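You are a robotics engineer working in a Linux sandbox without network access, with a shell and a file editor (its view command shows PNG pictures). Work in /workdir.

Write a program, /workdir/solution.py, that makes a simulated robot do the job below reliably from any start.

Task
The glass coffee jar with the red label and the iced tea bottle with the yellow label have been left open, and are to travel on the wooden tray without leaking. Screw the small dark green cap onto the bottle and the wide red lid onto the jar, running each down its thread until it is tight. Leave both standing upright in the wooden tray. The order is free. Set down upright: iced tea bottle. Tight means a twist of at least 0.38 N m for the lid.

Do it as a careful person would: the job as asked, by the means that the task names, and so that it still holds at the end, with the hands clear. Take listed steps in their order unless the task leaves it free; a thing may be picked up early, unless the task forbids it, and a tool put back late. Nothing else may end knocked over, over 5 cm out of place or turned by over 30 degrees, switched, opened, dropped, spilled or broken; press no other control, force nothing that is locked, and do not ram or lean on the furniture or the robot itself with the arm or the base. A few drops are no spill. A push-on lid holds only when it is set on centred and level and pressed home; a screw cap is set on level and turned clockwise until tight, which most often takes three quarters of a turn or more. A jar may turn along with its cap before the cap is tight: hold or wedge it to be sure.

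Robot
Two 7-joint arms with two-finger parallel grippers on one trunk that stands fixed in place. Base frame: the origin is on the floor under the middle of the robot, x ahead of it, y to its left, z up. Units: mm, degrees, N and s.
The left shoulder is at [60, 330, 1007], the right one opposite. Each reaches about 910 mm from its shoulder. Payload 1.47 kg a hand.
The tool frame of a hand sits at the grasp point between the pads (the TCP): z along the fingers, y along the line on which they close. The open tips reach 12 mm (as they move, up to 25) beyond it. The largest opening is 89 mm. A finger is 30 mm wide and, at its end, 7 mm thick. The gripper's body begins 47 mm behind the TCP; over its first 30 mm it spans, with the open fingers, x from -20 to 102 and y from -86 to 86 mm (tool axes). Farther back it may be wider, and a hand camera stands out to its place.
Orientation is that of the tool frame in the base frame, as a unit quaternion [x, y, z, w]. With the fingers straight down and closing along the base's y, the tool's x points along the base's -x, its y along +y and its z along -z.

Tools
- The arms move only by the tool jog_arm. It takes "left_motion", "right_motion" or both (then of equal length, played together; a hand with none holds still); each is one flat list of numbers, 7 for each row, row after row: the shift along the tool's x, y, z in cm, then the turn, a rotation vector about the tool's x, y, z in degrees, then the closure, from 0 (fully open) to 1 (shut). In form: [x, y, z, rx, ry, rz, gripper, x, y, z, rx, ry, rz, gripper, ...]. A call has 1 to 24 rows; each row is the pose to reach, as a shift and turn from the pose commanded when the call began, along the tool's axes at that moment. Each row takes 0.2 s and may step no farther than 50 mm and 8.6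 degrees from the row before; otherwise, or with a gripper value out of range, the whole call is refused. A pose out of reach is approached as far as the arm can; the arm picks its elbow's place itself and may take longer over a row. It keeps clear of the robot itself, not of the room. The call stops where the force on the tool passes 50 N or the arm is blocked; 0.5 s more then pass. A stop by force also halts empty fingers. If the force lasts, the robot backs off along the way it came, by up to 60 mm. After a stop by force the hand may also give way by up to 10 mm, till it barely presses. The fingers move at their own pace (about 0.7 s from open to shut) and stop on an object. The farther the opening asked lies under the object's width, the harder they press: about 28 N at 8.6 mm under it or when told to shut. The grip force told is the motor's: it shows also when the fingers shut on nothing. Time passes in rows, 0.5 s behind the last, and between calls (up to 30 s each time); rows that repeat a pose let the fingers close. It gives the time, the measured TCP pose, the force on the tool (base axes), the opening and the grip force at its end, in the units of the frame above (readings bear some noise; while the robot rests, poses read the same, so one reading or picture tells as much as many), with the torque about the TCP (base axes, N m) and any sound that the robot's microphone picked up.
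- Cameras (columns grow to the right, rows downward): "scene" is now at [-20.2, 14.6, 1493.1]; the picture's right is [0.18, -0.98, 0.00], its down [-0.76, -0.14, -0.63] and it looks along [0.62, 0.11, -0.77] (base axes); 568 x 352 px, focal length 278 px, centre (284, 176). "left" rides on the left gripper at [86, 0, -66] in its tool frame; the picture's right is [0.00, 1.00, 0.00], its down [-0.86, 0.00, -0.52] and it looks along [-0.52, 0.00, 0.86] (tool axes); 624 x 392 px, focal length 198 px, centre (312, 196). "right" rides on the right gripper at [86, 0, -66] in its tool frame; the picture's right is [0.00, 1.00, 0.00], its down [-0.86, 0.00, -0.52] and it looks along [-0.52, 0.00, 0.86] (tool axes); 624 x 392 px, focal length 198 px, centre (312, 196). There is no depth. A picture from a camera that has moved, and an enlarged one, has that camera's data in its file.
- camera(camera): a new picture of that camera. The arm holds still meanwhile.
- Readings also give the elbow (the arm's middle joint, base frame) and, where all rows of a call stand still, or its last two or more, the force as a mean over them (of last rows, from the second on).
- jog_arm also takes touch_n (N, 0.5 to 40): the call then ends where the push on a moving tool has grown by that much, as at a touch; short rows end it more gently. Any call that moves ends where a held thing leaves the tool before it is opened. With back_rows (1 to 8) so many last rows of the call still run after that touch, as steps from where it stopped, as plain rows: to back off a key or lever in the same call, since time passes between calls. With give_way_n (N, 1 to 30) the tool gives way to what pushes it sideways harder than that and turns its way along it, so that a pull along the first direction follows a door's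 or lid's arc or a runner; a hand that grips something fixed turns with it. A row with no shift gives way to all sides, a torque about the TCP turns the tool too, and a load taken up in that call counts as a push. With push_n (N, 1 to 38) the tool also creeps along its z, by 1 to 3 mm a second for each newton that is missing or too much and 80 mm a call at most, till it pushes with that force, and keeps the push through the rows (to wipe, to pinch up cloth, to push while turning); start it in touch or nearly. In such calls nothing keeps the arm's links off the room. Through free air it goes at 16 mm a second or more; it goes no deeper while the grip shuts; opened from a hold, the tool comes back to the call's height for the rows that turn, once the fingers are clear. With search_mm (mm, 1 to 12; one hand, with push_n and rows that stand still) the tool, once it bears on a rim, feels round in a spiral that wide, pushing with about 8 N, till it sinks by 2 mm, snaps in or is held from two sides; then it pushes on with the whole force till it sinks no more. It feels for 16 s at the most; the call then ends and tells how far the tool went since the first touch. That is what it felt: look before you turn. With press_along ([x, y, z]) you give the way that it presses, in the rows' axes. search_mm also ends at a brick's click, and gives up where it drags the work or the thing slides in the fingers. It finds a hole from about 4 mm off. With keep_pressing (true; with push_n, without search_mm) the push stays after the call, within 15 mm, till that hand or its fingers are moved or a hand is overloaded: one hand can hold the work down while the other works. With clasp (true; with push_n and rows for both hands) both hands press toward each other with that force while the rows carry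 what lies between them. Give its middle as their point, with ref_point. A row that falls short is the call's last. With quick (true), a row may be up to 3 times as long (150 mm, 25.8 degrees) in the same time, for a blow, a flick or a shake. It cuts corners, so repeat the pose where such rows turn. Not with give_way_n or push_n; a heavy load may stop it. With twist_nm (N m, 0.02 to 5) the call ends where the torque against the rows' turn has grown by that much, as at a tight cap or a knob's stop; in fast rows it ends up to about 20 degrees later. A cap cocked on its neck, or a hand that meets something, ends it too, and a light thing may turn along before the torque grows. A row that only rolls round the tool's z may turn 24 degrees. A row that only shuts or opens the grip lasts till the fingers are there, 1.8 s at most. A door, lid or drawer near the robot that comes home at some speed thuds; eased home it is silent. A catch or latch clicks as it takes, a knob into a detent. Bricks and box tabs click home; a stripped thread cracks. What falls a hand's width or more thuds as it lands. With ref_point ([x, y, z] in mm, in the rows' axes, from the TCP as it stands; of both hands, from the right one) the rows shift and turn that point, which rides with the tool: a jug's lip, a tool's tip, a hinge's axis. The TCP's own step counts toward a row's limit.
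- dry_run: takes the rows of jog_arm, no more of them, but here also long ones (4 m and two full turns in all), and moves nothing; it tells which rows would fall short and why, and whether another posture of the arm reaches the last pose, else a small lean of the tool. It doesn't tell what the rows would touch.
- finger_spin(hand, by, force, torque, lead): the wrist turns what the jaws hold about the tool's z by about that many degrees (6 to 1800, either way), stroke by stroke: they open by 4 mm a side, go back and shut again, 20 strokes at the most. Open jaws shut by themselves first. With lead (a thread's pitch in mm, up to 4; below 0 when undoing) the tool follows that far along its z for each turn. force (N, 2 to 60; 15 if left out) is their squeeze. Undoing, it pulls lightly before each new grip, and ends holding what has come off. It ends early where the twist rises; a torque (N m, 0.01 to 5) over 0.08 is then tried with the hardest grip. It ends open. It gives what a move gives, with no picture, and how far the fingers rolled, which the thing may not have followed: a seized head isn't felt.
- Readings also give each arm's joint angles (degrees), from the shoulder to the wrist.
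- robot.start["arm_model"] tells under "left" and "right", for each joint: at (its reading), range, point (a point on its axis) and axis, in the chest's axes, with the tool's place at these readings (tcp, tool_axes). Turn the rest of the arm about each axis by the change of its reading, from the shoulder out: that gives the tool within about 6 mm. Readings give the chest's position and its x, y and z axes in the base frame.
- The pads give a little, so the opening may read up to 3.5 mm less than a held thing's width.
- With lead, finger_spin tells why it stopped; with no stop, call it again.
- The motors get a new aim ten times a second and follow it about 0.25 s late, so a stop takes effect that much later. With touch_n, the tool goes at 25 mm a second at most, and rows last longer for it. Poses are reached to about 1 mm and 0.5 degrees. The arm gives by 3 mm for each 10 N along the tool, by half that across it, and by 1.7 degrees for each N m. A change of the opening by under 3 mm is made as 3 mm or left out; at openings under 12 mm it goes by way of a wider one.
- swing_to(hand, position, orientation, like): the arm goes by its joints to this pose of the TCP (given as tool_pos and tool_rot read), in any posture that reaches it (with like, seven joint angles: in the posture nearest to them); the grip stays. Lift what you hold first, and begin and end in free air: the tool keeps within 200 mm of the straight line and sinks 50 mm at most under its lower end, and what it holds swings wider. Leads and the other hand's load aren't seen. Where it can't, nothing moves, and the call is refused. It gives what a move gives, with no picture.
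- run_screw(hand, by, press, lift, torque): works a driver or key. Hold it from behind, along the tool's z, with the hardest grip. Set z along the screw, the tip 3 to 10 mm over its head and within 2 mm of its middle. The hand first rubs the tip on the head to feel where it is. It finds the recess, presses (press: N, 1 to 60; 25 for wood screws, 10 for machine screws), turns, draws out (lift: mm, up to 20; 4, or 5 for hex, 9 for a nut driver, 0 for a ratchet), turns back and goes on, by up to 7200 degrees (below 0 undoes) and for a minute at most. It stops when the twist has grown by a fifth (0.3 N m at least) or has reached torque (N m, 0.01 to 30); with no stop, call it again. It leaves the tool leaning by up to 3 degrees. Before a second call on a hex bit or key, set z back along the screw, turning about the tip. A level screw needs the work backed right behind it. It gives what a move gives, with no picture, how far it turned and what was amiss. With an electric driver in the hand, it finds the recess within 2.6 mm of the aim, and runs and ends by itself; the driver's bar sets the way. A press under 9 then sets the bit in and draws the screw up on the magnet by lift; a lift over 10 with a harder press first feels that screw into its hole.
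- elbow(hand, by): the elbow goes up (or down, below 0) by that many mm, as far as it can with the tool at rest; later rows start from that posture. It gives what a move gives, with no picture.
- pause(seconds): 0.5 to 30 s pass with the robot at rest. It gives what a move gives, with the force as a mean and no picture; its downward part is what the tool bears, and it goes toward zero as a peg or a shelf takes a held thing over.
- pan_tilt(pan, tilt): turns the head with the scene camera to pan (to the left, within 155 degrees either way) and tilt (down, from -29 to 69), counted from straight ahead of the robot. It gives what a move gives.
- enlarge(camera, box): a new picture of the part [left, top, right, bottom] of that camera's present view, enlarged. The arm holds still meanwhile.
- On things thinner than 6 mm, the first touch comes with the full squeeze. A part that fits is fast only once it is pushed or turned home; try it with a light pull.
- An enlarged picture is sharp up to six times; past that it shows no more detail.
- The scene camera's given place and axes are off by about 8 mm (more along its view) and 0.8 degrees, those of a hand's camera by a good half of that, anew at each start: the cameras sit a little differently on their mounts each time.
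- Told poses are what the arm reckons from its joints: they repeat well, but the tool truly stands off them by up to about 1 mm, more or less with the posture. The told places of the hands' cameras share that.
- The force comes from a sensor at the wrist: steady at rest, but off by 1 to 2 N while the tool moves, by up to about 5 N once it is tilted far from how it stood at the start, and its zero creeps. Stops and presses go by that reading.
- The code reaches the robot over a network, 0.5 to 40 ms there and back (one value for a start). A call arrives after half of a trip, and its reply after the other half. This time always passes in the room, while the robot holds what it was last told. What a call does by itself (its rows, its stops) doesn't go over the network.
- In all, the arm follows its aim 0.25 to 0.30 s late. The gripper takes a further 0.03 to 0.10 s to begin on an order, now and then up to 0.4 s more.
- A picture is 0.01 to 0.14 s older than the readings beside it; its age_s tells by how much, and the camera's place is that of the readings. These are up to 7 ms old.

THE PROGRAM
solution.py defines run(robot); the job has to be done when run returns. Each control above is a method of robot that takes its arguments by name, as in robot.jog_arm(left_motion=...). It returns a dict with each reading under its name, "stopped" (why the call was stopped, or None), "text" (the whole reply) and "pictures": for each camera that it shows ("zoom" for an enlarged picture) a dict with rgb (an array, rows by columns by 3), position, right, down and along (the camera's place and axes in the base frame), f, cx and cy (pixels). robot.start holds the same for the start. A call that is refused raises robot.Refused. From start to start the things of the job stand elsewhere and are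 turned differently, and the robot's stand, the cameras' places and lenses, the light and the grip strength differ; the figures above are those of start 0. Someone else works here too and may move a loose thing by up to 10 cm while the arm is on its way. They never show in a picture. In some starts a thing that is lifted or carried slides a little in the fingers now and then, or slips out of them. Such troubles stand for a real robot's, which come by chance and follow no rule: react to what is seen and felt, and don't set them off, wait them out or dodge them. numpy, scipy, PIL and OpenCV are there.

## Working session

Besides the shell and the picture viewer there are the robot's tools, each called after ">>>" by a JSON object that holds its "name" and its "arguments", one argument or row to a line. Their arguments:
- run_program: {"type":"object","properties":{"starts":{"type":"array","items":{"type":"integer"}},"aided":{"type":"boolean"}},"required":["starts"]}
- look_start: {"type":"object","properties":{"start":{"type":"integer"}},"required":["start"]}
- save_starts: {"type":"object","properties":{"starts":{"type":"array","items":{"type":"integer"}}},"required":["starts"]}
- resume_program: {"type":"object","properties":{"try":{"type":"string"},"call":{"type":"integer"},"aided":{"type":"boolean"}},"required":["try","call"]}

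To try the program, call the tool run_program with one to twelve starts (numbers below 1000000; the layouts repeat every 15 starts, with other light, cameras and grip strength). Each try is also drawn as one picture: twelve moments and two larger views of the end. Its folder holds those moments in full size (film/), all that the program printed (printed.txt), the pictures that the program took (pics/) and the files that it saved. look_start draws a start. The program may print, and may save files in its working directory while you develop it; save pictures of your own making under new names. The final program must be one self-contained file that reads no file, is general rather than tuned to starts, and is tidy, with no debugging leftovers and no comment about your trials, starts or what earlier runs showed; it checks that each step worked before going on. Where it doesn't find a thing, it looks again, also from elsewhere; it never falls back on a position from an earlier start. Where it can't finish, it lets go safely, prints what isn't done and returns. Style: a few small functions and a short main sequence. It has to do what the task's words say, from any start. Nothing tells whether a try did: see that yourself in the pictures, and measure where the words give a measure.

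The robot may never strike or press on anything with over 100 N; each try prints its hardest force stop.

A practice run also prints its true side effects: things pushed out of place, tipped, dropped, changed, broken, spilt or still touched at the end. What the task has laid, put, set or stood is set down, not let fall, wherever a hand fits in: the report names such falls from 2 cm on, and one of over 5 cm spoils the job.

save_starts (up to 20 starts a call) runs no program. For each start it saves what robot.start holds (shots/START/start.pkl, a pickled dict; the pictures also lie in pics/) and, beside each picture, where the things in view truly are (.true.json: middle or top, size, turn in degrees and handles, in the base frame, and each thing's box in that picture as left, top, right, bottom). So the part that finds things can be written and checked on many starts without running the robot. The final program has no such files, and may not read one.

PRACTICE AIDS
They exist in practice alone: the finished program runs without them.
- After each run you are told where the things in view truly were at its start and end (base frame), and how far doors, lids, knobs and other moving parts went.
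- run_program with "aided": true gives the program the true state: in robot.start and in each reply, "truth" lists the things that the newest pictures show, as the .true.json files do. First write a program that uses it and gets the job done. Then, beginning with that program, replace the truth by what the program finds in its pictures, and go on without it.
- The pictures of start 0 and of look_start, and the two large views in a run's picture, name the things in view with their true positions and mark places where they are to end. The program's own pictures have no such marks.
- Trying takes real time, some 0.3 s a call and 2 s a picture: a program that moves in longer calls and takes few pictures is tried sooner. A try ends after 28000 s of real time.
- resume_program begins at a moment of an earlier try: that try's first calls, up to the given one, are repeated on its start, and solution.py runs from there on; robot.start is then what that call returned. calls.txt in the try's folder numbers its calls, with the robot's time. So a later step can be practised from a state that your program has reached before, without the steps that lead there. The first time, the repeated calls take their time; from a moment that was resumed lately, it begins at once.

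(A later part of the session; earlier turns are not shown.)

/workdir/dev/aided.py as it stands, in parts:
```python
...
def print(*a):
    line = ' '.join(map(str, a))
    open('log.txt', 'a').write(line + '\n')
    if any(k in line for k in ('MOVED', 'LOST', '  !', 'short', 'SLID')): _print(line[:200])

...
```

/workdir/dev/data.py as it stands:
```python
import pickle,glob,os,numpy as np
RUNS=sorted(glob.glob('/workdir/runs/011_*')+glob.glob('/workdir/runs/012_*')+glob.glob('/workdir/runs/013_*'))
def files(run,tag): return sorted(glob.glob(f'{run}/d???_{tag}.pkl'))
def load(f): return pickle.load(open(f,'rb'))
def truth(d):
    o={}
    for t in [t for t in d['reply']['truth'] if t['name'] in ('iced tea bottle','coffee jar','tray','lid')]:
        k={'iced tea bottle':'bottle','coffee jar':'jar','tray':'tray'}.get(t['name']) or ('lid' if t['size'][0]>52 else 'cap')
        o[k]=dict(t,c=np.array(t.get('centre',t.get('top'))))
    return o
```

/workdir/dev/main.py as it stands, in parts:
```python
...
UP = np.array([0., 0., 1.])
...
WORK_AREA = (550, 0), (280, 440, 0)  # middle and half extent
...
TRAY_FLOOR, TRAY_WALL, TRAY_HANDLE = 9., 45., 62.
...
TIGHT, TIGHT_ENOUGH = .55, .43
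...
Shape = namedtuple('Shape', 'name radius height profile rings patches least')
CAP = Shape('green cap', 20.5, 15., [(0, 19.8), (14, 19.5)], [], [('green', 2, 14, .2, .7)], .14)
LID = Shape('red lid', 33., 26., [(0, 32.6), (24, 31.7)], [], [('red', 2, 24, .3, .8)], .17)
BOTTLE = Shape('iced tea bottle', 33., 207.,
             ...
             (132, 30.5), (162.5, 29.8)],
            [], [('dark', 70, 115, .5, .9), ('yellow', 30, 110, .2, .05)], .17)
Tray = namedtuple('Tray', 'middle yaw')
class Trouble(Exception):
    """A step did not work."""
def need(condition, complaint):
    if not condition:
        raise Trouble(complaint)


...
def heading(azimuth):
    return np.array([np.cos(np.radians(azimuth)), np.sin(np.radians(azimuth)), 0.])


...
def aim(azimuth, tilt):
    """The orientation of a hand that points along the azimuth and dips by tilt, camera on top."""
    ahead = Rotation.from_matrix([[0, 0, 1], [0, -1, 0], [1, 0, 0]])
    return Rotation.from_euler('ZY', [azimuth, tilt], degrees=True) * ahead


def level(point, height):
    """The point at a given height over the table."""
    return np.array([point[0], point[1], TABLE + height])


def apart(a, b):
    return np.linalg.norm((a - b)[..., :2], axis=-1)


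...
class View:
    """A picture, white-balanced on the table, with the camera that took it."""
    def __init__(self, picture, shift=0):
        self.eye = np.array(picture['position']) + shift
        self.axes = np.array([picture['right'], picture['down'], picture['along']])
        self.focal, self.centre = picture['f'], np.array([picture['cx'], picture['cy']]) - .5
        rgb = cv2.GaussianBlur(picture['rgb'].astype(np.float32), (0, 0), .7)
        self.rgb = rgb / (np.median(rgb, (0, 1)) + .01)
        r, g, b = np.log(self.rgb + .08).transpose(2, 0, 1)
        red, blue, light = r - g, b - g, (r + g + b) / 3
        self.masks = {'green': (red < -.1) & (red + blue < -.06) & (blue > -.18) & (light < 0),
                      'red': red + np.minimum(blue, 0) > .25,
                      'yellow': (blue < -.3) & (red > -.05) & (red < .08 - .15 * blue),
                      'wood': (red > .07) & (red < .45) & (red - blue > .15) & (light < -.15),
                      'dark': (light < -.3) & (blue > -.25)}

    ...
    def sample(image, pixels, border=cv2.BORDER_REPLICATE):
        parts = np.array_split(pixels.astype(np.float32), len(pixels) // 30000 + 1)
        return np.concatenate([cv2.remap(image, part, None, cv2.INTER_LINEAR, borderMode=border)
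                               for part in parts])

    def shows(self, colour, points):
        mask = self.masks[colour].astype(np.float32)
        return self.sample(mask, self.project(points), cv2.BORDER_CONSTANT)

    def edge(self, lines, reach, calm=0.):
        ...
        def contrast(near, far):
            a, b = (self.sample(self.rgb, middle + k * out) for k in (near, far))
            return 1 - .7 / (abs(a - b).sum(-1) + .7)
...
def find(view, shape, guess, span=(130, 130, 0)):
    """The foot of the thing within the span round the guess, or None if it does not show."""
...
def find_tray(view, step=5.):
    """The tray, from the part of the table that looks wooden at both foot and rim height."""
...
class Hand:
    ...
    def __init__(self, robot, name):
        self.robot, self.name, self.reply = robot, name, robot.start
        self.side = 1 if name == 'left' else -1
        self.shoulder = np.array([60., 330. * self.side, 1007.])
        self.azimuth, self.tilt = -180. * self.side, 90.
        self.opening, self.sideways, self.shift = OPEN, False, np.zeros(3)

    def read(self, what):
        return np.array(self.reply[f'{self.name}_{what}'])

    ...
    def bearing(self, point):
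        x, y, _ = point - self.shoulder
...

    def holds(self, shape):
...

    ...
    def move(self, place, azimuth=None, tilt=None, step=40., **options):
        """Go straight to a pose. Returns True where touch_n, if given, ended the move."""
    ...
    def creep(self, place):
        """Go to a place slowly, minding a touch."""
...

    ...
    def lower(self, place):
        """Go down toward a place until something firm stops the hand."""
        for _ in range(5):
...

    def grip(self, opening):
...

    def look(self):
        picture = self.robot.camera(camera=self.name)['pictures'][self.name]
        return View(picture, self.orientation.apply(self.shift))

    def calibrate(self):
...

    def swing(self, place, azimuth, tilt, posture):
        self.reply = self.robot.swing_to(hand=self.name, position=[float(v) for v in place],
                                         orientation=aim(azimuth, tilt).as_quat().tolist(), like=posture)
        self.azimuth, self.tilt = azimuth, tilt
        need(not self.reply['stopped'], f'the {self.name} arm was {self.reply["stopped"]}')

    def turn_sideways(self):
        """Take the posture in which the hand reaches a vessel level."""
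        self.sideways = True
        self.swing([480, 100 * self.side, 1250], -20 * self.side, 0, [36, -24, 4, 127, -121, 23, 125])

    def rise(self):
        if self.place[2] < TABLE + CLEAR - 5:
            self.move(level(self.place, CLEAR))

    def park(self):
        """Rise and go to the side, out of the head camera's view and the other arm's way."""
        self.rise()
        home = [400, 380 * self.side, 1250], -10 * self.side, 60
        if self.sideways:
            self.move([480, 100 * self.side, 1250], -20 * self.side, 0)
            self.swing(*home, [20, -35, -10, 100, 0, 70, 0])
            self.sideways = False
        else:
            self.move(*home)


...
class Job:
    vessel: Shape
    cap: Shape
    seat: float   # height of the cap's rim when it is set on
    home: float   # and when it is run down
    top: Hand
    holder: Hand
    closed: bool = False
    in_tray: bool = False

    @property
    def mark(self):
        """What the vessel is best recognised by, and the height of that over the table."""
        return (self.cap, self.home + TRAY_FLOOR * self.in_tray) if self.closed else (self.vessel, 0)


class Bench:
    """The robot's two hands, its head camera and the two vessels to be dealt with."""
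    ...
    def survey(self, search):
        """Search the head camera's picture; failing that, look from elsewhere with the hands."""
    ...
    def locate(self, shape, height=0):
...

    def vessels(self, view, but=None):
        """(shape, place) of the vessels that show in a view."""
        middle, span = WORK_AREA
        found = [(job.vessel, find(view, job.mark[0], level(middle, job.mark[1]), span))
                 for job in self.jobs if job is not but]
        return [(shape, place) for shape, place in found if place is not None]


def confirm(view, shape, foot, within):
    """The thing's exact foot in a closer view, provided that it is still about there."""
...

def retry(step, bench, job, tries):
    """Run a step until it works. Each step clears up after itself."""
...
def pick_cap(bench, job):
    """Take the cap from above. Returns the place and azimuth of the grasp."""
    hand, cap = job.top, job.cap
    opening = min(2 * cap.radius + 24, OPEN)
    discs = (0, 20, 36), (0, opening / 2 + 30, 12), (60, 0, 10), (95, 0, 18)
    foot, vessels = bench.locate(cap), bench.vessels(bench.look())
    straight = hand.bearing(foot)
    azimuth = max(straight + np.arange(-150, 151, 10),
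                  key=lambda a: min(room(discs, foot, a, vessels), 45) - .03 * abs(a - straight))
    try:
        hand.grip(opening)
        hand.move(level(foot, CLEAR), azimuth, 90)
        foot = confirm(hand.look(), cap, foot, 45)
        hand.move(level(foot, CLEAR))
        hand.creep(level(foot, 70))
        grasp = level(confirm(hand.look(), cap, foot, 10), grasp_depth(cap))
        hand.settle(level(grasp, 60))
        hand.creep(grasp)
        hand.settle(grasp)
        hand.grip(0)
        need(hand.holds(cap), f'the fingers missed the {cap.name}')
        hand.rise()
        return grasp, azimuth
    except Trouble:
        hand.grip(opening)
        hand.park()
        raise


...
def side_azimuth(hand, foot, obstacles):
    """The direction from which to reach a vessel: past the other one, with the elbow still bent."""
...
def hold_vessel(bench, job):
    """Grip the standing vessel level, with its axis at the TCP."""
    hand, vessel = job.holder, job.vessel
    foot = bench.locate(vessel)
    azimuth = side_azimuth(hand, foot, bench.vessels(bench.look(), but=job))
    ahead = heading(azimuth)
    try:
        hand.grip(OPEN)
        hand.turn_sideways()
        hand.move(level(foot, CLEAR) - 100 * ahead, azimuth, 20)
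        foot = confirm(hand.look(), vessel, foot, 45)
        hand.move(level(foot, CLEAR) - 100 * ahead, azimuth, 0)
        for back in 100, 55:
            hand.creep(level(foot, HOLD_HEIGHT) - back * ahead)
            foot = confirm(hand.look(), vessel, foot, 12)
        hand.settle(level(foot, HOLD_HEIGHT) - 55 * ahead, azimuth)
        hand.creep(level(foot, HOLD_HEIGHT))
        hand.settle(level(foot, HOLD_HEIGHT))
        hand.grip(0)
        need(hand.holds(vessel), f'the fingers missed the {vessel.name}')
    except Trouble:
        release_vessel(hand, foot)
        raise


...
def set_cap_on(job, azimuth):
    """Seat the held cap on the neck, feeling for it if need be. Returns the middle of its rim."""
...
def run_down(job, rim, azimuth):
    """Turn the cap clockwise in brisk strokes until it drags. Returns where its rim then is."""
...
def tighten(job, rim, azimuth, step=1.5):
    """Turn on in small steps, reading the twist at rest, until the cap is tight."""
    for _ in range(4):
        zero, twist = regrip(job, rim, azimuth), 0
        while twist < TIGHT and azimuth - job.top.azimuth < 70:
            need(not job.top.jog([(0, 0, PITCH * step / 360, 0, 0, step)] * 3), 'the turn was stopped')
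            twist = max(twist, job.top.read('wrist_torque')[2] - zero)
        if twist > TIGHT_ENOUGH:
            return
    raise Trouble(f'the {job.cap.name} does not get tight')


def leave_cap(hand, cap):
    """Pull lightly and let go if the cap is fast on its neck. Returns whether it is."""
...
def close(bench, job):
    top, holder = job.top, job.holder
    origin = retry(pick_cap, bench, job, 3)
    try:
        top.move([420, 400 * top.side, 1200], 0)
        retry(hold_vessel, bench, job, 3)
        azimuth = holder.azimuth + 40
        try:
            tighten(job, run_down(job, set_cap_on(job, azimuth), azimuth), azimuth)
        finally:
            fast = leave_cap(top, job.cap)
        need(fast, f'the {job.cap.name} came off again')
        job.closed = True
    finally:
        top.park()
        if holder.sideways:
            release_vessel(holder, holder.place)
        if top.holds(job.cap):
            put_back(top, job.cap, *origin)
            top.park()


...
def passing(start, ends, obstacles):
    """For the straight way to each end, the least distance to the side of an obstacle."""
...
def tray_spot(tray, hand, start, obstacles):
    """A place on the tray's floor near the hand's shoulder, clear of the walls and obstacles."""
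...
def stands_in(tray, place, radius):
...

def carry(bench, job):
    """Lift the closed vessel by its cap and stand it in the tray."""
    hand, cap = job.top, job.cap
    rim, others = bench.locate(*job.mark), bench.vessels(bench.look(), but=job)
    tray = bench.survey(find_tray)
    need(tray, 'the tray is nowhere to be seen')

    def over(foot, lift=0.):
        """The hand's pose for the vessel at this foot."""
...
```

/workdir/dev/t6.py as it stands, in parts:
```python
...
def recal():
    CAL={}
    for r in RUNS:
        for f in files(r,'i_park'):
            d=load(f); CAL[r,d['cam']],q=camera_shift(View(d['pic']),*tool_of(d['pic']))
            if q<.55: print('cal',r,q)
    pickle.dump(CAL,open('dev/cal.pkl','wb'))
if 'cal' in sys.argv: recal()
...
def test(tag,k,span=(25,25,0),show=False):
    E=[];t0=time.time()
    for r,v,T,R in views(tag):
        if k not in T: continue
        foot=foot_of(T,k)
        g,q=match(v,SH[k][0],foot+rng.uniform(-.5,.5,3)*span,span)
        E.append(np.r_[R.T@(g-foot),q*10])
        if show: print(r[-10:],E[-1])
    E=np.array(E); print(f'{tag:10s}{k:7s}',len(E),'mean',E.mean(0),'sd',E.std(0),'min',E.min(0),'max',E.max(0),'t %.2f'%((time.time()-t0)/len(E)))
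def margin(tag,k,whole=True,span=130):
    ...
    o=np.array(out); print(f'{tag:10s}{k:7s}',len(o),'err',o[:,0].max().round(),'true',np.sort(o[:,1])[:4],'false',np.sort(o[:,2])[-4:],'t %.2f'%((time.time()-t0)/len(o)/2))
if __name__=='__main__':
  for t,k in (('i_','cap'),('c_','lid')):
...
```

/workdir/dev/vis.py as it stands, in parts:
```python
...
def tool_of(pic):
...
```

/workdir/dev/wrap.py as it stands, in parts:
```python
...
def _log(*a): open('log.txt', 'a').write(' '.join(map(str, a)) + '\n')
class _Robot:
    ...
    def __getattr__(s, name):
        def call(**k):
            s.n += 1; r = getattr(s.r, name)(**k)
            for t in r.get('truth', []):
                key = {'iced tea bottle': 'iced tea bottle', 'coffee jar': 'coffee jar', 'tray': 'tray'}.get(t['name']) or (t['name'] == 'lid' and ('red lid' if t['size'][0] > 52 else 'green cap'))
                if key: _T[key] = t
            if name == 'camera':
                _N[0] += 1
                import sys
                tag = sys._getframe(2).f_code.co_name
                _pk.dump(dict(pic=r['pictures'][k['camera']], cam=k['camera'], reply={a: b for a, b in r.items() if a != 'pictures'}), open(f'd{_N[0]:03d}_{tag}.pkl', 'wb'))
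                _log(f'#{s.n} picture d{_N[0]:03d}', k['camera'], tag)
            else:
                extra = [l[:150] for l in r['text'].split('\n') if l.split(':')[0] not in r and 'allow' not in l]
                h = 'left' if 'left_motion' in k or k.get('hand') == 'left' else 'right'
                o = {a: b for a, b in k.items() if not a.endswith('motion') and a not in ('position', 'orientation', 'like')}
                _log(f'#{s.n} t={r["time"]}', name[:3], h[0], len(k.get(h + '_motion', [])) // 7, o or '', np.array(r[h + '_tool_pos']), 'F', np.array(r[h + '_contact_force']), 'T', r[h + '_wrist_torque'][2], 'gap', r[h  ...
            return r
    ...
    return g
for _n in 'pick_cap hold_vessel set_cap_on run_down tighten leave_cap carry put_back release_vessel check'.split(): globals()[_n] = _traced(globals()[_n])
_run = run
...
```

View /tmp/m.png

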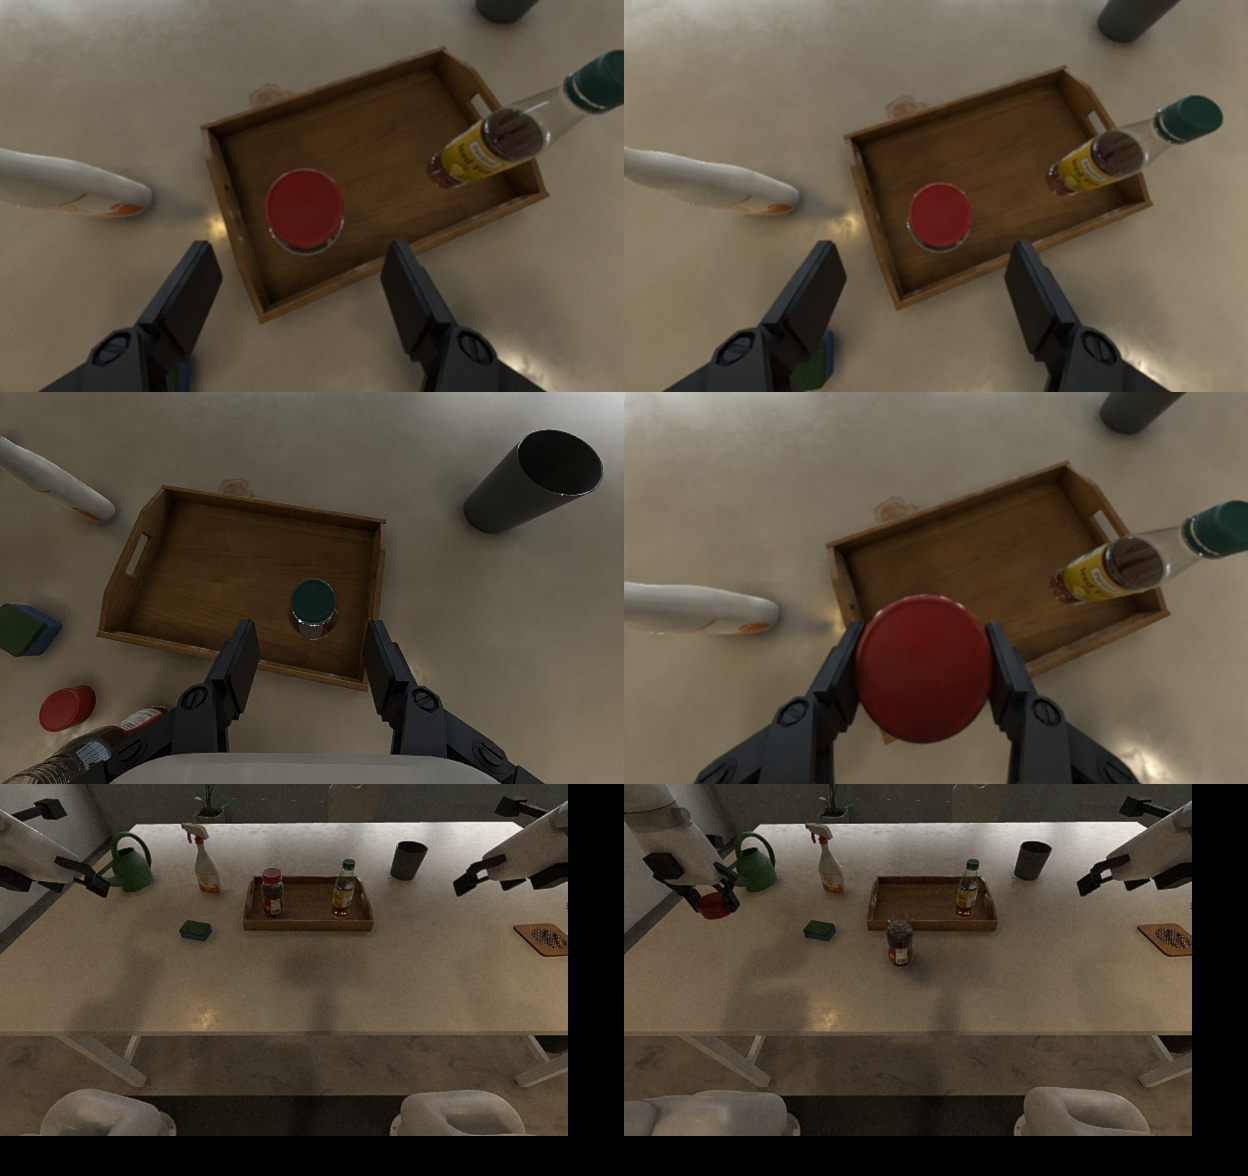

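```bash
cd /workdir && cat > dev/t10.py <<'EOF'
"""offline test of main.py's vision on runs 011-013; usage: t10.py file.py"""
import sys,time,types; sys.path.insert(0,'dev')
from data import *; from vis import tool_of
np.set_printoptions(precision=1,suppress=True,linewidth=200)
def module(path, subs=()):
    src=open(path).read()
    for a,b in subs:
        assert a in src,a
        src=src.replace(a,b)
    import re
    src,n=re.subn(r'    return foot if (.*) > shape.least else None',r'    LAST[0] = \1\n    return foot',src); assert n==1
    m=types.ModuleType('m'); m.LAST=[0]; sys.modules['m']=m; exec(src,m.__dict__); return m
CAL=pickle.load(open('dev/cal.pkl','rb'))
rng=np.random.default_rng(1)
SH=dict(cap=('CAP',7.4),lid=('LID',13),bottle=('BOTTLE',101.5),jar=('JAR',81.5))
def views(m,tag):
    for r in RUNS:
        for f in files(r,tag):
            d=load(f); p=d['pic']; tcp,R=tool_of(p)
            if d['cam']=='scene': yield r,m.View(p),truth(d),np.eye(3)
            else: yield r,m.View(p,R@CAL[r,d['cam']]),truth(d),R
def foot_of(T,k):
    foot=T[k]['c']-[0,0,SH[k][1]]
    if foot[2]<905: foot[2]=900
    return foot
def match(m,v,k,mid,sp):
    m.LAST[0]=0; g=m.find(v,getattr(m,SH[k][0]),mid,sp)
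    return (np.zeros(3) if g is None else g),m.LAST[0]
def test(m,tag,k,span=(25,25,0)):
    E=[];t0=time.time()
    for r,v,T,R in views(m,tag):
        if k not in T: continue
        foot=foot_of(T,k); g,q=match(m,v,k,foot+rng.uniform(-.5,.5,3)*span,span)
        E.append(np.r_[R.T@(g-foot),q*10])
    E=np.array(E); print(f'{tag:10s}{k:7s}',len(E),'mean',E.mean(0),'sd',E.std(0),'maxabs',abs(E[:,:3]).max(0),'minq %.1f'%E[:,3].min())
def margin(m,tag,k,whole=True,span=130):
    out=[]; orig=m.colouring
    for r,v,T,R in views(m,tag):
        if k not in T: continue
        foot=foot_of(T,k); mid,sp=(m.level(m.WORK_AREA[0],foot[2]-900),m.WORK_AREA[1]) if whole else (foot,(span,span,0))
        g,q=match(m,v,k,mid,sp)
        m.colouring=lambda v,s,f: orig(v,s,f)*(m.apart(f,g if m.apart(g,foot)<40 else foot)>60)
        g2,q2=match(m,v,k,mid,sp); m.colouring=orig
        out.append((m.apart(g,foot),q*10,q2*10))
        if out[-1][0]>30: print('   wrong',r[-10:],g,foot,round(q,2))
    o=np.array(out); print(f'{tag:10s}{k:7s}',len(o),'err',o[:,0].max().round(),'true',np.sort(o[:,1])[:4],'false',np.sort(o[:,2])[-4:])
def caps(m):
  for t,k in (('i_','cap'),('c_','lid')):
    for tag in ('caphigh','caplow','chigh','cnear','placed'): test(m,t+tag,k)
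    test(m,t+'nhigh',k,(6,6,6))
    for tag in ('i_full','i_scene'): margin(m,tag,k)
    margin(m,t+'caphigh',k,False); margin(m,t+'placed',k,False)
if __name__=='__main__':
    caps(module(sys.argv[1]))
EOF
ls runs/011_start0 | sed 's/d[0-9]*_//' | sort | uniq -c | tr '\n' ' '; time python dev/t10.py dev/main.py
```

```text
i_caphigh cap     21 mean [ 0.2 -0.3  0.   4.6] sd [1.2 1.2 0.  0.3] maxabs [2.3 3.1 0. ] minq 4.2
i_caplow  cap     21 mean [ 0.4 -0.1  0.   4.8] sd [0.5 0.4 0.  0.3] maxabs [1.3 0.7 0. ] minq 4.4
i_chigh   cap     17 mean [ 0.3 -0.4  0.3  4.5] sd [0.5 0.9 0.5 0.7] maxabs [1.2 2.3 1.2] minq 3.2
i_cnear   cap     17 mean [ 0.  -0.3  0.   4.2] sd [0.6 0.7 0.6 0.8] maxabs [1.2 1.3 1.2] minq 2.8
i_placed  cap     17 mean [-0.5 -0.3 -0.5  3.3] sd [0.9 0.7 0.9 0.3] maxabs [1.8 1.4 1.8] minq 2.4
i_nhigh   cap     20 mean [ 0.6 -0.1 -0.3  3.9] sd [0.7 0.6 0.8 0.5] maxabs [1.8 1.6 1.5] minq 2.9
i_full    cap     21 err 22.0 true [5.5 5.6 5.7 5.8] false [0.6 0.7 1.  1. ]
i_scene   cap     21 err 21.0 true [5.2 5.2 5.3 5.4] false [0. 0. 0. 0.]
i_caphigh cap     21 err 3.0 true [4.2 4.2 4.2 4.2] false [0. 0. 0. 0.]
i_placed  cap     17 err 3.0 true [2.4 2.9 3.  3. ] false [0. 0. 0. 0.]
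c_caphigh lid     17 mean [ 0.6  0.7 -0.   3.7] sd [1.2 1.1 0.  0.3] maxabs [3.5 3.7 0. ] minq 3.1
c_caplow  lid     17 mean [-0.   0.3 -0.   4.5] sd [0.7 0.5 0.  0.4] maxabs [1.6 1.1 0. ] minq 3.8
c_chigh   lid     17 mean [-1.3  0.5 -1.2  3.3] sd [1.7 1.1 1.7 0.5] maxabs [4.5 3.6 4.5] minq 2.5
c_cnear   lid     17 mean [0.2 0.1 0.2 3.7] sd [0.7 1.  0.7 0.6] maxabs [1.4 2.8 1.4] minq 2.6
c_placed  lid     17 mean [-0.4  0.5 -0.4  2.1] sd [0.8 1.1 0.8 0.3] maxabs [2.  4.2 2. ] minq 1.6
c_nhigh   lid     17 mean [ 0.2  0.1 -0.8  4.7] sd [0.7 0.9 0.4 0.3] maxabs [1.8 1.6 1.6] minq 4.3
i_full    lid     21 err 23.0 true [5.  5.1 5.3 5.3] false [1.  1.3 1.3 1.6]
i_scene   lid     21 err 24.0 true [4.6 4.7 4.7 4.7] false [0.8 0.9 1.1 1.6]
c_caphigh lid     17 err 5.0 true [3.1 3.2 3.2 3.4] false [0.4 0.5 0.6 0.7]
c_placed  lid     17 err 5.0 true [1.6 1.6 1.8 1.9] false [0. 0. 0. 0.]ls: cannot access 'runs/011_start0': No such file or directory

real	0m33.591s
user	0m31.430s
sys	0m3.420s
```

```bash
cd /workdir && cat > dev/t11.py <<'EOF'
from t10 import *
V={
'mask':[("self.masks = {","self.masks = M = {"),("'dark': (light < -.3) & (blue > -.25)}","'dark': (light < -.3) & (blue > -.25)}\n        self.rgb = np.dstack([self.rgb, cv2.GaussianBlur(1.*M['red']-M['green'],(0,0),.7).astype(np.float32)*.7])")],
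'chroma':[("'dark': (light < -.3) & (blue > -.25)}","'dark': (light < -.3) & (blue > -.25)}\n        self.rgb = np.dstack([self.rgb, 1.5*red])")],
}
m=module('dev/main.py',V[sys.argv[1]]); print(sys.argv[1]); caps(m)
for t,k in (('i_','bottle'),('c_','jar')):
    for tag in ('vhigh','vpre','vnear'): test(m,t+tag,k)
    for tag in ('i_full','i_scene'): margin(m,tag,k)
EOF
(python dev/t11.py mask > /tmp/a.txt & python dev/t11.py chroma > /tmp/b.txt; wait); cat /tmp/a.txt /tmp/b.txt
```

```text
mask
i_caphigh cap     21 mean [ 0.  -0.2 -0.   5.6] sd [1.2 1.1 0.  0.2] maxabs [1.9 3.1 0. ] minq 5.3
i_caplow  cap     21 mean [ 0.4 -0.1  0.   5.7] sd [0.5 0.4 0.  0.2] maxabs [1.3 0.7 0. ] minq 5.4
i_chigh   cap     17 mean [ 0.  -0.3  0.   5.7] sd [0.4 0.9 0.4 0.4] maxabs [0.8 1.9 0.8] minq 4.9
i_cnear   cap     17 mean [-0.2 -0.3 -0.2  5.5] sd [0.3 0.6 0.3 0.5] maxabs [0.8 1.3 0.8] minq 4.8
i_placed  cap     17 mean [-0.3  0.2 -0.3  4.8] sd [0.3 0.6 0.3 0.2] maxabs [1.3 1.7 1.3] minq 4.4
i_nhigh   cap     20 mean [ 1.   0.  -0.6  4.7] sd [0.7 0.6 0.8 0.3] maxabs [2.5 1.5 2.2] minq 4.1
i_full    cap     21 err 21.0 true [6.1 6.2 6.3 6.4] false [0.7 0.9 1.  1.2]
i_scene   cap     21 err 21.0 true [6.  6.1 6.1 6.1] false [0. 0. 0. 0.]
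i_caphigh cap     21 err 3.0 true [5.3 5.3 5.4 5.4] false [0. 0. 0. 0.]
i_placed  cap     17 err 2.0 true [4.4 4.5 4.5 4.8] false [0. 0. 0. 0.]
c_caphigh lid     17 mean [-0.3  0.8  0.   5.1] sd [1.2 1.2 0.  0.2] maxabs [3.1 4.  0. ] minq 4.8
c_caplow  lid     17 mean [-0.2  0.3 -0.   5.6] sd [0.7 0.5 0.  0.4] maxabs [1.6 1.1 0. ] minq 4.8
c_chigh   lid     17 mean [0.1 0.4 0.1 4.6] sd [0.7 1.1 0.7 0.5] maxabs [1.4 3.6 1.4] minq 3.5
c_cnear   lid     17 mean [0.4 0.1 0.4 5.1] sd [0.7 0.9 0.7 0.4] maxabs [1.7 2.9 1.7] minq 4.5
c_placed  lid     17 mean [0.2 0.3 0.2 3.9] sd [0.6 0.9 0.6 0.4] maxabs [1.  2.8 1. ] minq 3.1
c_nhigh   lid     17 mean [ 0.2  0.1 -0.9  5. ] sd [0.7 0.9 0.4 0.3] maxabs [1.9 1.6 1.7] minq 4.6
i_full    lid     21 err 23.0 true [5.9 6.  6.  6. ] false [1.3 1.6 1.7 2. ]
i_scene   lid     21 err 23.0 true [5.6 5.7 5.7 5.7] false [1. 1. 1. 2.]
c_caphigh lid     17 err 4.0 true [4.8 4.8 4.8 4.8] false [0.5 0.5 0.7 0.8]
c_placed  lid     17 err 3.0 true [3.2 3.3 3.4 3.6] false [0. 0. 0. 0.]
i_vhigh   bottle  20 mean [-0.   1.  -0.4  4.8] sd [0.  1.4 1.6 1.2] maxabs [0.  4.5 3.6] minq 0.0
i_vpre    bottle  20 mean [ 0.   0.5 -0.2  6.6] sd [0.  1.1 1.  0.5] maxabs [0.  3.4 2.5] minq 5.4
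i_vnear   bottle  20 mean [-0.   0.4  0.4  5.8] sd [0.  0.9 2.  0.5] maxabs [0.  2.4 8.4] minq 4.6
i_full    bottle  21 err 20.0 true [4.  5.8 5.9 6. ] false [4.2 4.5 4.6 4.7]
i_scene   bottle  21 err 19.0 true [5.4 5.7 5.8 6.2] false [3.5 3.6 3.9 4. ]
c_vhigh   jar     17 mean [-0.  -0.2  0.9  2.9] sd [0.  1.3 2.7 0.6] maxabs [ 0.   3.1 10.1] minq 2.0
c_vpre    jar     17 mean [-0.  -0.   1.2  4.2] sd [0.  0.7 1.1 0.4] maxabs [0.  1.5 4.1] minq 3.3
c_vnear   jar     17 mean [ 0.  -0.  -0.1  3.5] sd [0.  0.6 0.9 0.5] maxabs [0.  1.4 1.9] minq 2.7
i_full    jar     21 err 21.0 true [2.8 2.8 2.9 2.9] false [1.5 1.6 1.7 2.1]
i_scene   jar     21 err 21.0 true [2.6 2.7 2.8 3. ] false [1.4 1.4 1.4 1.9]
chroma
i_caphigh cap     21 mean [ 0.1 -0.2  0.   5.2] sd [1.2 1.2 0.  0.3] maxabs [2.  3.1 0. ] minq 4.8
i_caplow  cap     21 mean [ 0.4 -0.1  0.   5.3] sd [0.5 0.4 0.  0.2] maxabs [1.3 0.7 0. ] minq 4.8
i_chigh   cap     17 mean [ 0.1 -0.4  0.1  5.3] sd [0.4 0.9 0.4 0.5] maxabs [1.1 2.2 1.1] minq 4.3
i_cnear   cap     17 mean [-0.4 -0.4 -0.4  4.9] sd [0.6 0.7 0.6 0.6] maxabs [1.5 1.3 1.5] minq 4.0
i_placed  cap     17 mean [-0.6  0.  -0.6  4.6] sd [0.5 0.5 0.5 0.3] maxabs [1.7 1.1 1.7] minq 3.9
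i_nhigh   cap     20 mean [ 0.3 -0.1  0.1  4.5] sd [0.6 0.6 0.7 0.4] maxabs [1.4 1.6 1.6] minq 3.6
i_full    cap     21 err 21.0 true [5.9 5.9 6.  6.1] false [0.8 0.9 1.1 1.1]
i_scene   cap     21 err 21.0 true [5.6 5.7 5.7 5.8] false [0. 0. 0. 0.]
i_caphigh cap     21 err 3.0 true [4.8 4.8 4.9 4.9] false [0. 0. 0. 0.]
i_placed  cap     17 err 2.0 true [3.9 4.2 4.3 4.4] false [0. 0. 0. 0.]
c_caphigh lid     17 mean [ 0.3  0.7 -0.   5.1] sd [1.2 1.2 0.  0.3] maxabs [3.5 4.  0. ] minq 4.6
c_caplow  lid     17 mean [-0.1  0.3 -0.   5.5] sd [0.7 0.5 0.  0.4] maxabs [1.8 1.1 0. ] minq 4.7
c_chigh   lid     17 mean [-0.3  0.6 -0.3  4.7] sd [0.7 1.1 0.7 0.4] maxabs [1.8 3.7 1.9] minq 3.8
c_cnear   lid     17 mean [0.1 0.2 0.1 5. ] sd [0.6 1.  0.6 0.5] maxabs [1.3 2.9 1.3] minq 4.0
c_placed  lid     17 mean [0.  0.3 0.  3.8] sd [0.6 0.9 0.6 0.3] maxabs [1.5 3.  1.4] minq 3.3
c_nhigh   lid     17 mean [ 0.2  0.1 -0.9  5.4] sd [0.7 0.9 0.4 0.4] maxabs [1.8 1.6 1.6] minq 4.9
i_full    lid     21 err 23.0 true [6.1 6.1 6.2 6.2] false [1.3 1.8 1.9 2. ]
i_scene   lid     21 err 23.0 true [5.6 5.8 5.9 5.9] false [1.1 1.2 1.3 2. ]
c_caphigh lid     17 err 5.0 true [4.6 4.7 4.8 4.9] false [0.5 0.5 0.7 0.9]
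c_placed  lid     17 err 3.0 true [3.3 3.4 3.4 3.6] false [0. 0. 0. 0.]
i_vhigh   bottle  20 mean [ 0.   1.  -0.3  5.2] sd [0.  1.4 1.4 1.3] maxabs [0.  4.5 3.6] minq 0.0
i_vpre    bottle  20 mean [ 0.   0.4 -0.2  7. ] sd [0.  1.1 1.  0.5] maxabs [0.  3.4 2.5] minq 5.7
i_vnear   bottle  20 mean [0.  0.3 0.  6.1] sd [0.  0.9 0.8 0.6] maxabs [0.  2.4 1.4] minq 4.4
i_full    bottle  21 err 19.0 true [4.2 6.4 6.4 6.6] false [4.6 4.8 4.9 5.2]
i_scene   bottle  21 err 19.0 true [5.8 6.1 6.2 6.4] false [4.  4.1 4.3 4.4]
c_vhigh   jar     17 mean [-0.  -0.2  0.7  3.1] sd [0.  1.3 1.1 0.6] maxabs [0.  3.1 2.8] minq 2.1
c_vpre    jar     17 mean [-0.   0.   1.1  4.4] sd [0.  0.8 1.  0.4] maxabs [0.  1.5 3.7] minq 3.5
c_vnear   jar     17 mean [-0.   0.  -0.2  3.7] sd [0.  0.6 0.7 0.5] maxabs [0.  1.6 1.8] minq 2.9
i_full    jar     21 err 21.0 true [3.2 3.3 3.3 3.3] false [1.7 1.8 2.1 2.1]
i_scene   jar     21 err 21.0 true [2.9 3.2 3.2 3.3] false [1.6 1.6 1.7 1.9]
```

```bash
cd /workdir && cp dev/main.py dev/main_v1.py && python - <<'EOF'
s=open('dev/main.py').read()
def rep(a,b):
    global s
    assert s.count(a)==1,(s.count(a),a)
    s=s.replace(a,b)
rep("""        self.rgb = rgb / (np.median(rgb, (0, 1)) + .01)
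        r, g, b = np.log(self.rgb + .08).transpose(2, 0, 1)
        red, blue, light = r - g, b - g, (r + g + b) / 3
""","""        rgb /= np.median(rgb, (0, 1)) + .01
        r, g, b = np.log(rgb + .08).transpose(2, 0, 1)
        red, blue, light = r - g, b - g, (r + g + b) / 3
        self.image = np.dstack([rgb, 1.5 * red])
""")
rep("self.sample(self.rgb, middle","self.sample(self.image, middle")
rep(".2, .7)], .14)",".2, .7)], .2)"); rep(".3, .8)], .17)",".3, .8)], .24)"); rep(".2, .05)], .17)",".2, .05)], .2)")
i=s.index("    def swing(self"); j=s.index("    def rise(self)")
s=s[:i]+'''    def swing(self, place, azimuth, tilt, posture):
        """Go to a pose by the joints; where no way is found, ask again from a little higher."""
        for _ in range(5):
            try:
                self.reply = self.robot.swing_to(
                    hand=self.name, position=place, like=posture,
                    orientation=aim(azimuth, tilt).as_quat().tolist())
            except self.robot.Refused:
                self.move(self.place + 5 * UP)
                continue
            self.azimuth, self.tilt, self.sideways = azimuth, tilt, tilt == 0
            return need(not self.reply['stopped'], f'the {self.name} arm was stopped')
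        raise Trouble(f'the {self.name} arm finds no way')

    def turn_sideways(self):
        """Take the posture in which the hand reaches a vessel level."""
        self.swing(*self.ready, [36, -24, 4, 127, -121, 23, 125])

'''+s[j:]
rep("""        home = [400, 380 * self.side, 1250], -10 * self.side, 60
        if self.sideways:
            self.move([480, 100 * self.side, 1250], -20 * self.side, 0)
            self.swing(*home, [20, -35, -10, 100, 0, 70, 0])
            self.sideways = False
        else:
            self.move(*home)
""","""        if self.sideways:
            self.move(*self.ready)
            self.swing(*self.parked, [20, -35, -10, 100, 0, 70, 0])
        else:
            self.move(*self.parked)
""")
rep("""        self.azimuth, self.tilt = -180. * self.side, 90.
""","""        self.parked = [400, 380 * self.side, 1250], -10 * self.side, 60
        self.ready = [480, 100 * self.side, 1250], -20 * self.side, 0
        self.azimuth, self.tilt = -180. * self.side, 90.
""")
rep("""    closed: bool = False
    in_tray: bool = False
""","""    capped: bool = False
    tight: bool = False
    stowed: bool = False
""")
rep("""        return (self.cap, self.home + TRAY_FLOOR * self.in_tray) if self.closed else (self.vessel, 0)
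""","""        return (self.cap, self.home + TRAY_FLOOR / 2) if self.capped else (self.vessel, 0)
""")
rep('''    def look(self):
        return View(self.robot.camera(camera='scene')''','''    def prepare(self):
        self.robot.pan_tilt(pan=0, tilt=48)
        for hand in self.hands:
            hand.move([330, 300 * hand.side, 1270])
            hand.park()
            hand.calibrate()

    def look(self):
        return View(self.robot.camera(camera='scene')''')
rep('''    def vessels(self, view, but=None):
        """(shape, place) of the vessels that show in a view."""
        middle, span = WORK_AREA
''','''    def locate_tray(self):
        tray = self.survey(find_tray)
        need(tray, 'the tray is nowhere to be seen')
        return tray

    def vessels(self, but=None):
        """(shape, place) of the vessels that the head camera shows."""
        view, (middle, span) = self.look(), WORK_AREA
''')
rep("bench.vessels(bench.look())","bench.vessels()")
rep("side_azimuth(hand, foot, bench.vessels(bench.look(), but=job))","side_azimuth(hand, foot, bench.vessels(but=job))")
rep('''        if twist > TIGHT_ENOUGH:
            return
    raise Trouble(f'the {job.cap.name} does not get tight')
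''','''        if twist > TIGHT_ENOUGH:
            return True
    return False
''')
rep('until the cap is tight."""','until the cap is tight, if ever."""')
rep('''        try:
            tighten(job, run_down(job, set_cap_on(job, azimuth), azimuth), azimuth)
        finally:
            fast = leave_cap(top, job.cap)
        need(fast, f'the {job.cap.name} came off again')
        job.closed = True
''','''        rim = set_cap_on(job, azimuth)
        try:
            job.tight = tighten(job, run_down(job, rim, azimuth), azimuth)
        finally:
            job.capped = leave_cap(top, job.cap)
        need(job.capped, f'the {job.cap.name} came off again')
''')
i=s.index("def carry(bench, job):")
s=s[:i]+'''def carrying(job, foot):
    """The slanting pose in which the hand holds the cap of the vessel at this foot."""
    azimuth = job.top.bearing(foot)
    return foot + (job.home + job.cap.height / 2 + 4) * UP - 4 * heading(azimuth), azimuth, 45


def take_vessel(job, foot):
    """Grip the closed vessel by its cap and lift it a little. Returns where it stood."""
    hand, cap = job.top, job.cap
    hand.grip(2 * cap.radius + 24)
    for above, within in (110, 45), (50, 10):
        hand.move(*carrying(job, foot + above * UP - 50 * heading(hand.bearing(foot))))
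        foot = confirm(hand.look(), cap, foot + job.home * UP, within) - job.home * UP
    hand.creep(carrying(job, foot)[0])
    empty = hand.read('contact_force')[2]
    hand.grip(0)
    need(hand.holds(cap), f'the fingers missed the {cap.name}')
    hand.move(hand.place + 15 * UP)
    need(empty - hand.read('contact_force')[2] > 2, f'the {job.vessel.name} did not come along')
    return foot


def bring_over(bench, job, foot, tray, others):
    """Hold the vessel over a free spot of the tray. Returns that spot."""
    hand = job.top
    for _ in range(3):
        spot = tray_spot(tray, hand, foot, others)
        blocked = passing(foot, spot[None], others)[0] < job.vessel.radius + 15
        height = 20 + (others[0][0].height + TRAY_FLOOR if blocked else TRAY_HANDLE)
        for stop in foot, spot:
            hand.move(*carrying(job, level(stop, height)), step=25)
        foot, tray = spot, find_tray(hand.look()) or find_tray(bench.look()) or tray
        if stands_in(tray, spot, 75):
            return spot
    raise Trouble('the tray does not stay in place')


def set_down(job):
    """Lower what the hand holds until it stands, let go and draw back."""
    hand = job.top
    if hand.holds(job.cap):
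        hand.lower(level(hand.place, job.home - 10))
    hand.grip(2 * job.cap.radius + 24)
    hand.move(hand.place + 60 * UP - 40 * heading(hand.azimuth), step=20)


def carry(bench, job):
    """Lift the closed vessel by its cap and stand it in the tray."""
    hand = job.top
    tray, rim, others = bench.locate_tray(), bench.locate(*job.mark), bench.vessels(but=job)
    try:
        foot = take_vessel(job, level(rim, TRAY_FLOOR * stands_in(tray, rim, 0)))
        spot = bring_over(bench, job, foot, tray, others)
    finally:
        set_down(job)
        view = hand.look()
        hand.move(hand.place + 60 * UP - 100 * heading(hand.azimuth))
        hand.park()
    confirm(view, job.cap, spot + job.home * UP, 15)


# ---------------------------------------------------------------- the job

def in_tray(bench, job):
    return stands_in(bench.locate_tray(), bench.locate(*job.mark), 20)


def finish(bench, job):
    """Do what is still to be done for one vessel."""
    job.stowed = False
    if not job.capped:
        close(bench, job)
    if not in_tray(bench, job):
        carry(bench, job)
    job.stowed = True


def run(robot):
    bench = Bench(robot)
    bench.prepare()
    for job in bench.jobs * 2:  # the second round looks whether the work of the first still holds
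        try:
            retry(finish, bench, job, 4)
        except Trouble as trouble:
            print(f'{job.vessel.name}: {trouble}')
    for job in bench.jobs:
        print(f'{job.vessel.name}:', 'tight,' if job.capped and job.tight else 'NOT closed tight,',
              'in the tray' if job.stowed else 'NOT in the tray')
'''
open('dev/main.py','w').write(s)
w=open('dev/wrap.py').read()
w=w.replace("carry put_back release_vessel check'","carry put_back release_vessel take_vessel bring_over set_down in_tray'")
w=w.replace("s.n += 1; r = getattr(s.r, name)(**k)","""s.n += 1
            try: r = getattr(s.r, name)(**k)
            except s.r.Refused as e: _log('!! refused', name, e); raise""")
open('dev/wrap.py','w').write(w)
EOF
cat dev/main.py dev/wrap.py > solution.py && python -c "import solution"
```

```text
(no output)
```

>>> {"name": "run_program", "arguments": {
  "starts": [100,101,102,103,104,105]
}}

```text
start 100: the program ran to its end; ended at 504 s after 308 calls; force stops 0; side effects: none; picture: runs/015_start100/film.png
truly, at the start (base frame, mm): iced tea bottle middle [479.0, -190.0, 1001.0], turned -16.0 degrees; coffee jar middle [463.0, 72.0, 981.0], turned -157.0 degrees; tray top [806.0, -114.0, 909.0], turned 18.0 degrees; lid middle [452.0, 170.0, 913.0], turned -90.0 degrees; lid middle [390.0, -270.0, 907.0], turned -90.0 degrees; sponge middle [600.0, 310.0, 916.0]
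truly, at the end (base frame, mm): iced tea bottle middle [746.0, -105.0, 1010.0], turned -19.0 degrees; coffee jar middle [815.0, -15.0, 990.0], turned -149.0 degrees; tray top [806.0, -114.0, 909.0], turned 18.0 degrees; sponge middle [600.0, 310.0, 916.0]
truly, parts that move: spray bottle trigger turns from 0 (shut) to 20 (open) degrees: -0 at the start, -0 to -0 on the way, -0 at the end
iced tea bottle: the green cap does not seat; trying again
coffee jar: the left arm fell short; trying again
iced tea bottle: tight, in the tray
coffee jar: tight, in the tray

start 101: the program ran to its end; ended at 837 s after 515 calls; force stops 0; side effects: none; picture: runs/015_start101/film.png
truly, at the start (base frame, mm): iced tea bottle middle [414.0, -124.0, 1001.0], turned 57.0 degrees; coffee jar middle [384.0, 34.0, 981.0], turned -19.0 degrees; tray top [736.0, -43.0, 909.0], turned -83.0 degrees; lid middle [454.0, 170.0, 913.0], turned -90.0 degrees; lid middle [390.0, -270.0, 907.0], turned -90.0 degrees; sponge middle [600.0, 310.0, 916.0]
truly, at the end (base frame, mm): iced tea bottle middle [694.0, -157.0, 1010.0], turned 41.0 degrees; coffee jar middle [384.0, 34.0, 981.0], turned -19.0 degrees; tray top [736.0, -43.0, 909.0], turned -83.0 degrees; lid middle [378.0, 381.0, 913.0], turned 166.0 degrees; lid middle [694.0, -157.0, 1108.0], turned 0.0 degrees; sponge middle [600.0, 310.0, 916.0]
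truly, parts that move: spray bottle trigger turns from 0 (shut) to 20 (open) degrees: -0 at the start, -0 to -0 on the way, -0 at the end
coffee jar: the left arm was stopped in row 6 (left hand): the held thing left the tool; the commanded pose is now the measured one; trying again
coffee jar: the coffee jar is not where it was; trying again
coffee jar: the coffee jar is not where it was; trying again
coffee jar: the coffee jar is not where it was; trying again
coffee jar: the coffee jar is not where it was; trying again
coffee jar: the coffee jar is not where it was; trying again
coffee jar: the coffee jar is not where it was; trying again
coffee jar: the coffee jar is not where it was; trying again
coffee jar: the coffee jar is not where it was; trying again
coffee jar: the coffee jar is not where it was
coffee jar: the coffee jar is not where it was; trying again
coffee jar: the coffee jar is not where it was; trying again
coffee jar: the coffee jar is not where it was; trying again
coffee jar: the right arm was stopped in row 1 (left hand): the held thing left the tool; the commanded pose is now the measured one; trying again
coffee jar: the coffee jar is not where it was; trying again
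coffee jar: the coffee jar is not where it was; trying again
coffee jar: the coffee jar is not where it was; trying again
coffee jar: the coffee jar is not where it was; trying again
coffee jar: the coffee jar is not where it was; trying again
coffee jar: the coffee jar is not where it was; trying again
coffee jar: the coffee jar is not where it was; trying again
coffee jar: the coffee jar is not where it was; trying again
coffee jar: the coffee jar is not where it was
iced tea bottle: tight, in the tray
coffee jar: NOT closed tight, NOT in the tray

start 102: the program ran to its end; ended at 394 s after 279 calls; force stops 0; side effects: none; picture: runs/015_start102/film.png
truly, at the start (base frame, mm): iced tea bottle middle [408.0, -42.0, 1001.0], turned -116.0 degrees; coffee jar middle [525.0, 193.0, 981.0], turned -3.0 degrees; tray top [743.0, 92.0, 909.0], turned -92.0 degrees; lid middle [440.0, -170.0, 907.0], turned -90.0 degrees; lid middle [397.0, 270.0, 913.0], turned -90.0 degrees
truly, at the end (base frame, mm): iced tea bottle middle [679.0, -14.0, 1010.0], turned -132.0 degrees; coffee jar middle [686.0, 213.0, 990.0], turned 4.0 degrees; tray top [743.0, 92.0, 909.0], turned -92.0 degrees; lid middle [686.0, 213.0, 1063.0], turned 53.0 degrees; spray bottle trigger middle [789.0, 445.0, 1125.0], turned to -0.0 degrees (shut 0.0, open 20.0); sponge middle [650.0, 410.0, 916.0]
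truly, parts that move: spray bottle trigger turns from 0 (shut) to 20 (open) degrees: -0 at the start, -0 to -0 on the way, -0 at the end
coffee jar: the left arm was stopped in row 3 (left hand): the held thing left the tool; the commanded pose is now the measured one; trying again
iced tea bottle: tight, in the tray
coffee jar: tight, in the tray

start 103: the program ran to its end; ended at 870 s after 522 calls; force stops 0; side effects: none; picture: runs/015_start103/film.png
truly, at the start (base frame, mm): iced tea bottle middle [459.0, -60.0, 1001.0], turned -84.0 degrees; coffee jar middle [571.0, 132.0, 981.0], turned -119.0 degrees; tray top [823.0, 50.0, 909.0], turned -90.0 degrees; lid middle [440.0, -170.0, 907.0], turned -90.0 degrees
truly, at the end (base frame, mm): iced tea bottle middle [814.0, -89.0, 1010.0], turned -102.0 degrees; coffee jar middle [809.0, 149.0, 990.0], turned -114.0 degrees; tray top [823.0, 50.0, 909.0], turned -90.0 degrees; sponge middle [650.0, 410.0, 916.0]
truly, parts that move: spray bottle trigger turns from 0 (shut) to 20 (open) degrees: -0 at the start, -0 to -0 on the way, -0 at the end
iced tea bottle: the iced tea bottle is not where it was; trying again
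iced tea bottle: the iced tea bottle is not where it was; trying again
iced tea bottle: the iced tea bottle is not where it was; trying again
iced tea bottle: the iced tea bottle is not where it was; trying again
iced tea bottle: the iced tea bottle is not where it was; trying again
iced tea bottle: the iced tea bottle is not where it was; trying again
iced tea bottle: the iced tea bottle is not where it was; trying again
iced tea bottle: the iced tea bottle is not where it was; trying again
iced tea bottle: the iced tea bottle is not where it was; trying again
iced tea bottle: the iced tea bottle is not where it was; trying again
iced tea bottle: the iced tea bottle is not where it was; trying again
iced tea bottle: the iced tea bottle is not where it was
iced tea bottle: the iced tea bottle is not where it was; trying again
iced tea bottle: the iced tea bottle is not where it was; trying again
iced tea bottle: the iced tea bottle is not where it was; trying again
iced tea bottle: tight, in the tray
coffee jar: tight, in the tray

start 104: the program ran to its end; ended at 400 s after 269 calls; force stops 0; side effects: none; picture: runs/015_start104/film.png
truly, at the start (base frame, mm): iced tea bottle middle [372.0, -60.0, 1001.0], turned -165.0 degrees; coffee jar middle [420.0, 77.0, 981.0], turned -67.0 degrees; tray top [734.0, 25.0, 909.0], turned 3.0 degrees; lid middle [382.0, 220.0, 913.0], turned -90.0 degrees; lid middle [440.0, -220.0, 907.0], turned -90.0 degrees
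truly, at the end (base frame, mm): iced tea bottle middle [646.0, 71.0, 1010.0], turned 168.0 degrees; coffee jar middle [635.0, -51.0, 990.0], turned -64.0 degrees; tray top [734.0, 25.0, 909.0], turned 3.0 degrees; spray bottle trigger middle [774.0, 395.0, 1125.0], turned to -0.0 degrees (shut 0.0, open 20.0); sponge middle [650.0, 360.0, 916.0]; lid middle [646.0, 71.0, 1108.0], turned -18.0 degrees; lid middle [635.0, -51.0, 1063.0], turned 82.0 degrees; spray bottle middle [762.0, 360.0, 1035.0], turned -110.0 degrees
truly, parts that move: spray bottle trigger turns from 0 (shut) to 20 (open) degrees: -0 at the start, -0 to -0 on the way, -0 at the end
coffee jar: the coffee jar is not where it was; trying again
iced tea bottle: tight, in the tray
coffee jar: tight, in the tray

start 105: the program ran to its end; ended at 394 s after 262 calls; force stops 0; side effects: none; picture: runs/015_start105/film.png
truly, at the start (base frame, mm): iced tea bottle middle [549.0, -119.0, 1001.0], turned 117.0 degrees; coffee jar middle [544.0, 20.0, 981.0], turned 59.0 degrees; tray top [780.0, -50.0, 909.0], turned -90.0 degrees; lid middle [490.0, -270.0, 907.0], turned -90.0 degrees; lid middle [460.0, 170.0, 913.0], turned -90.0 degrees
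truly, at the end (base frame, mm): iced tea bottle middle [731.0, -164.0, 1010.0], turned 106.0 degrees; coffee jar middle [736.0, 79.0, 990.0], turned 70.0 degrees; tray top [780.0, -50.0, 909.0], turned -90.0 degrees; lid middle [731.0, -164.0, 1108.0], turned 11.0 degrees
truly, parts that move: spray bottle trigger turns from 0 (shut) to 20 (open) degrees: -0 at the start, -0 to -0 on the way, -0 at the end
iced tea bottle: the iced tea bottle is not where it was; trying again
iced tea bottle: tight, in the tray
coffee jar: tight, in the tray
```

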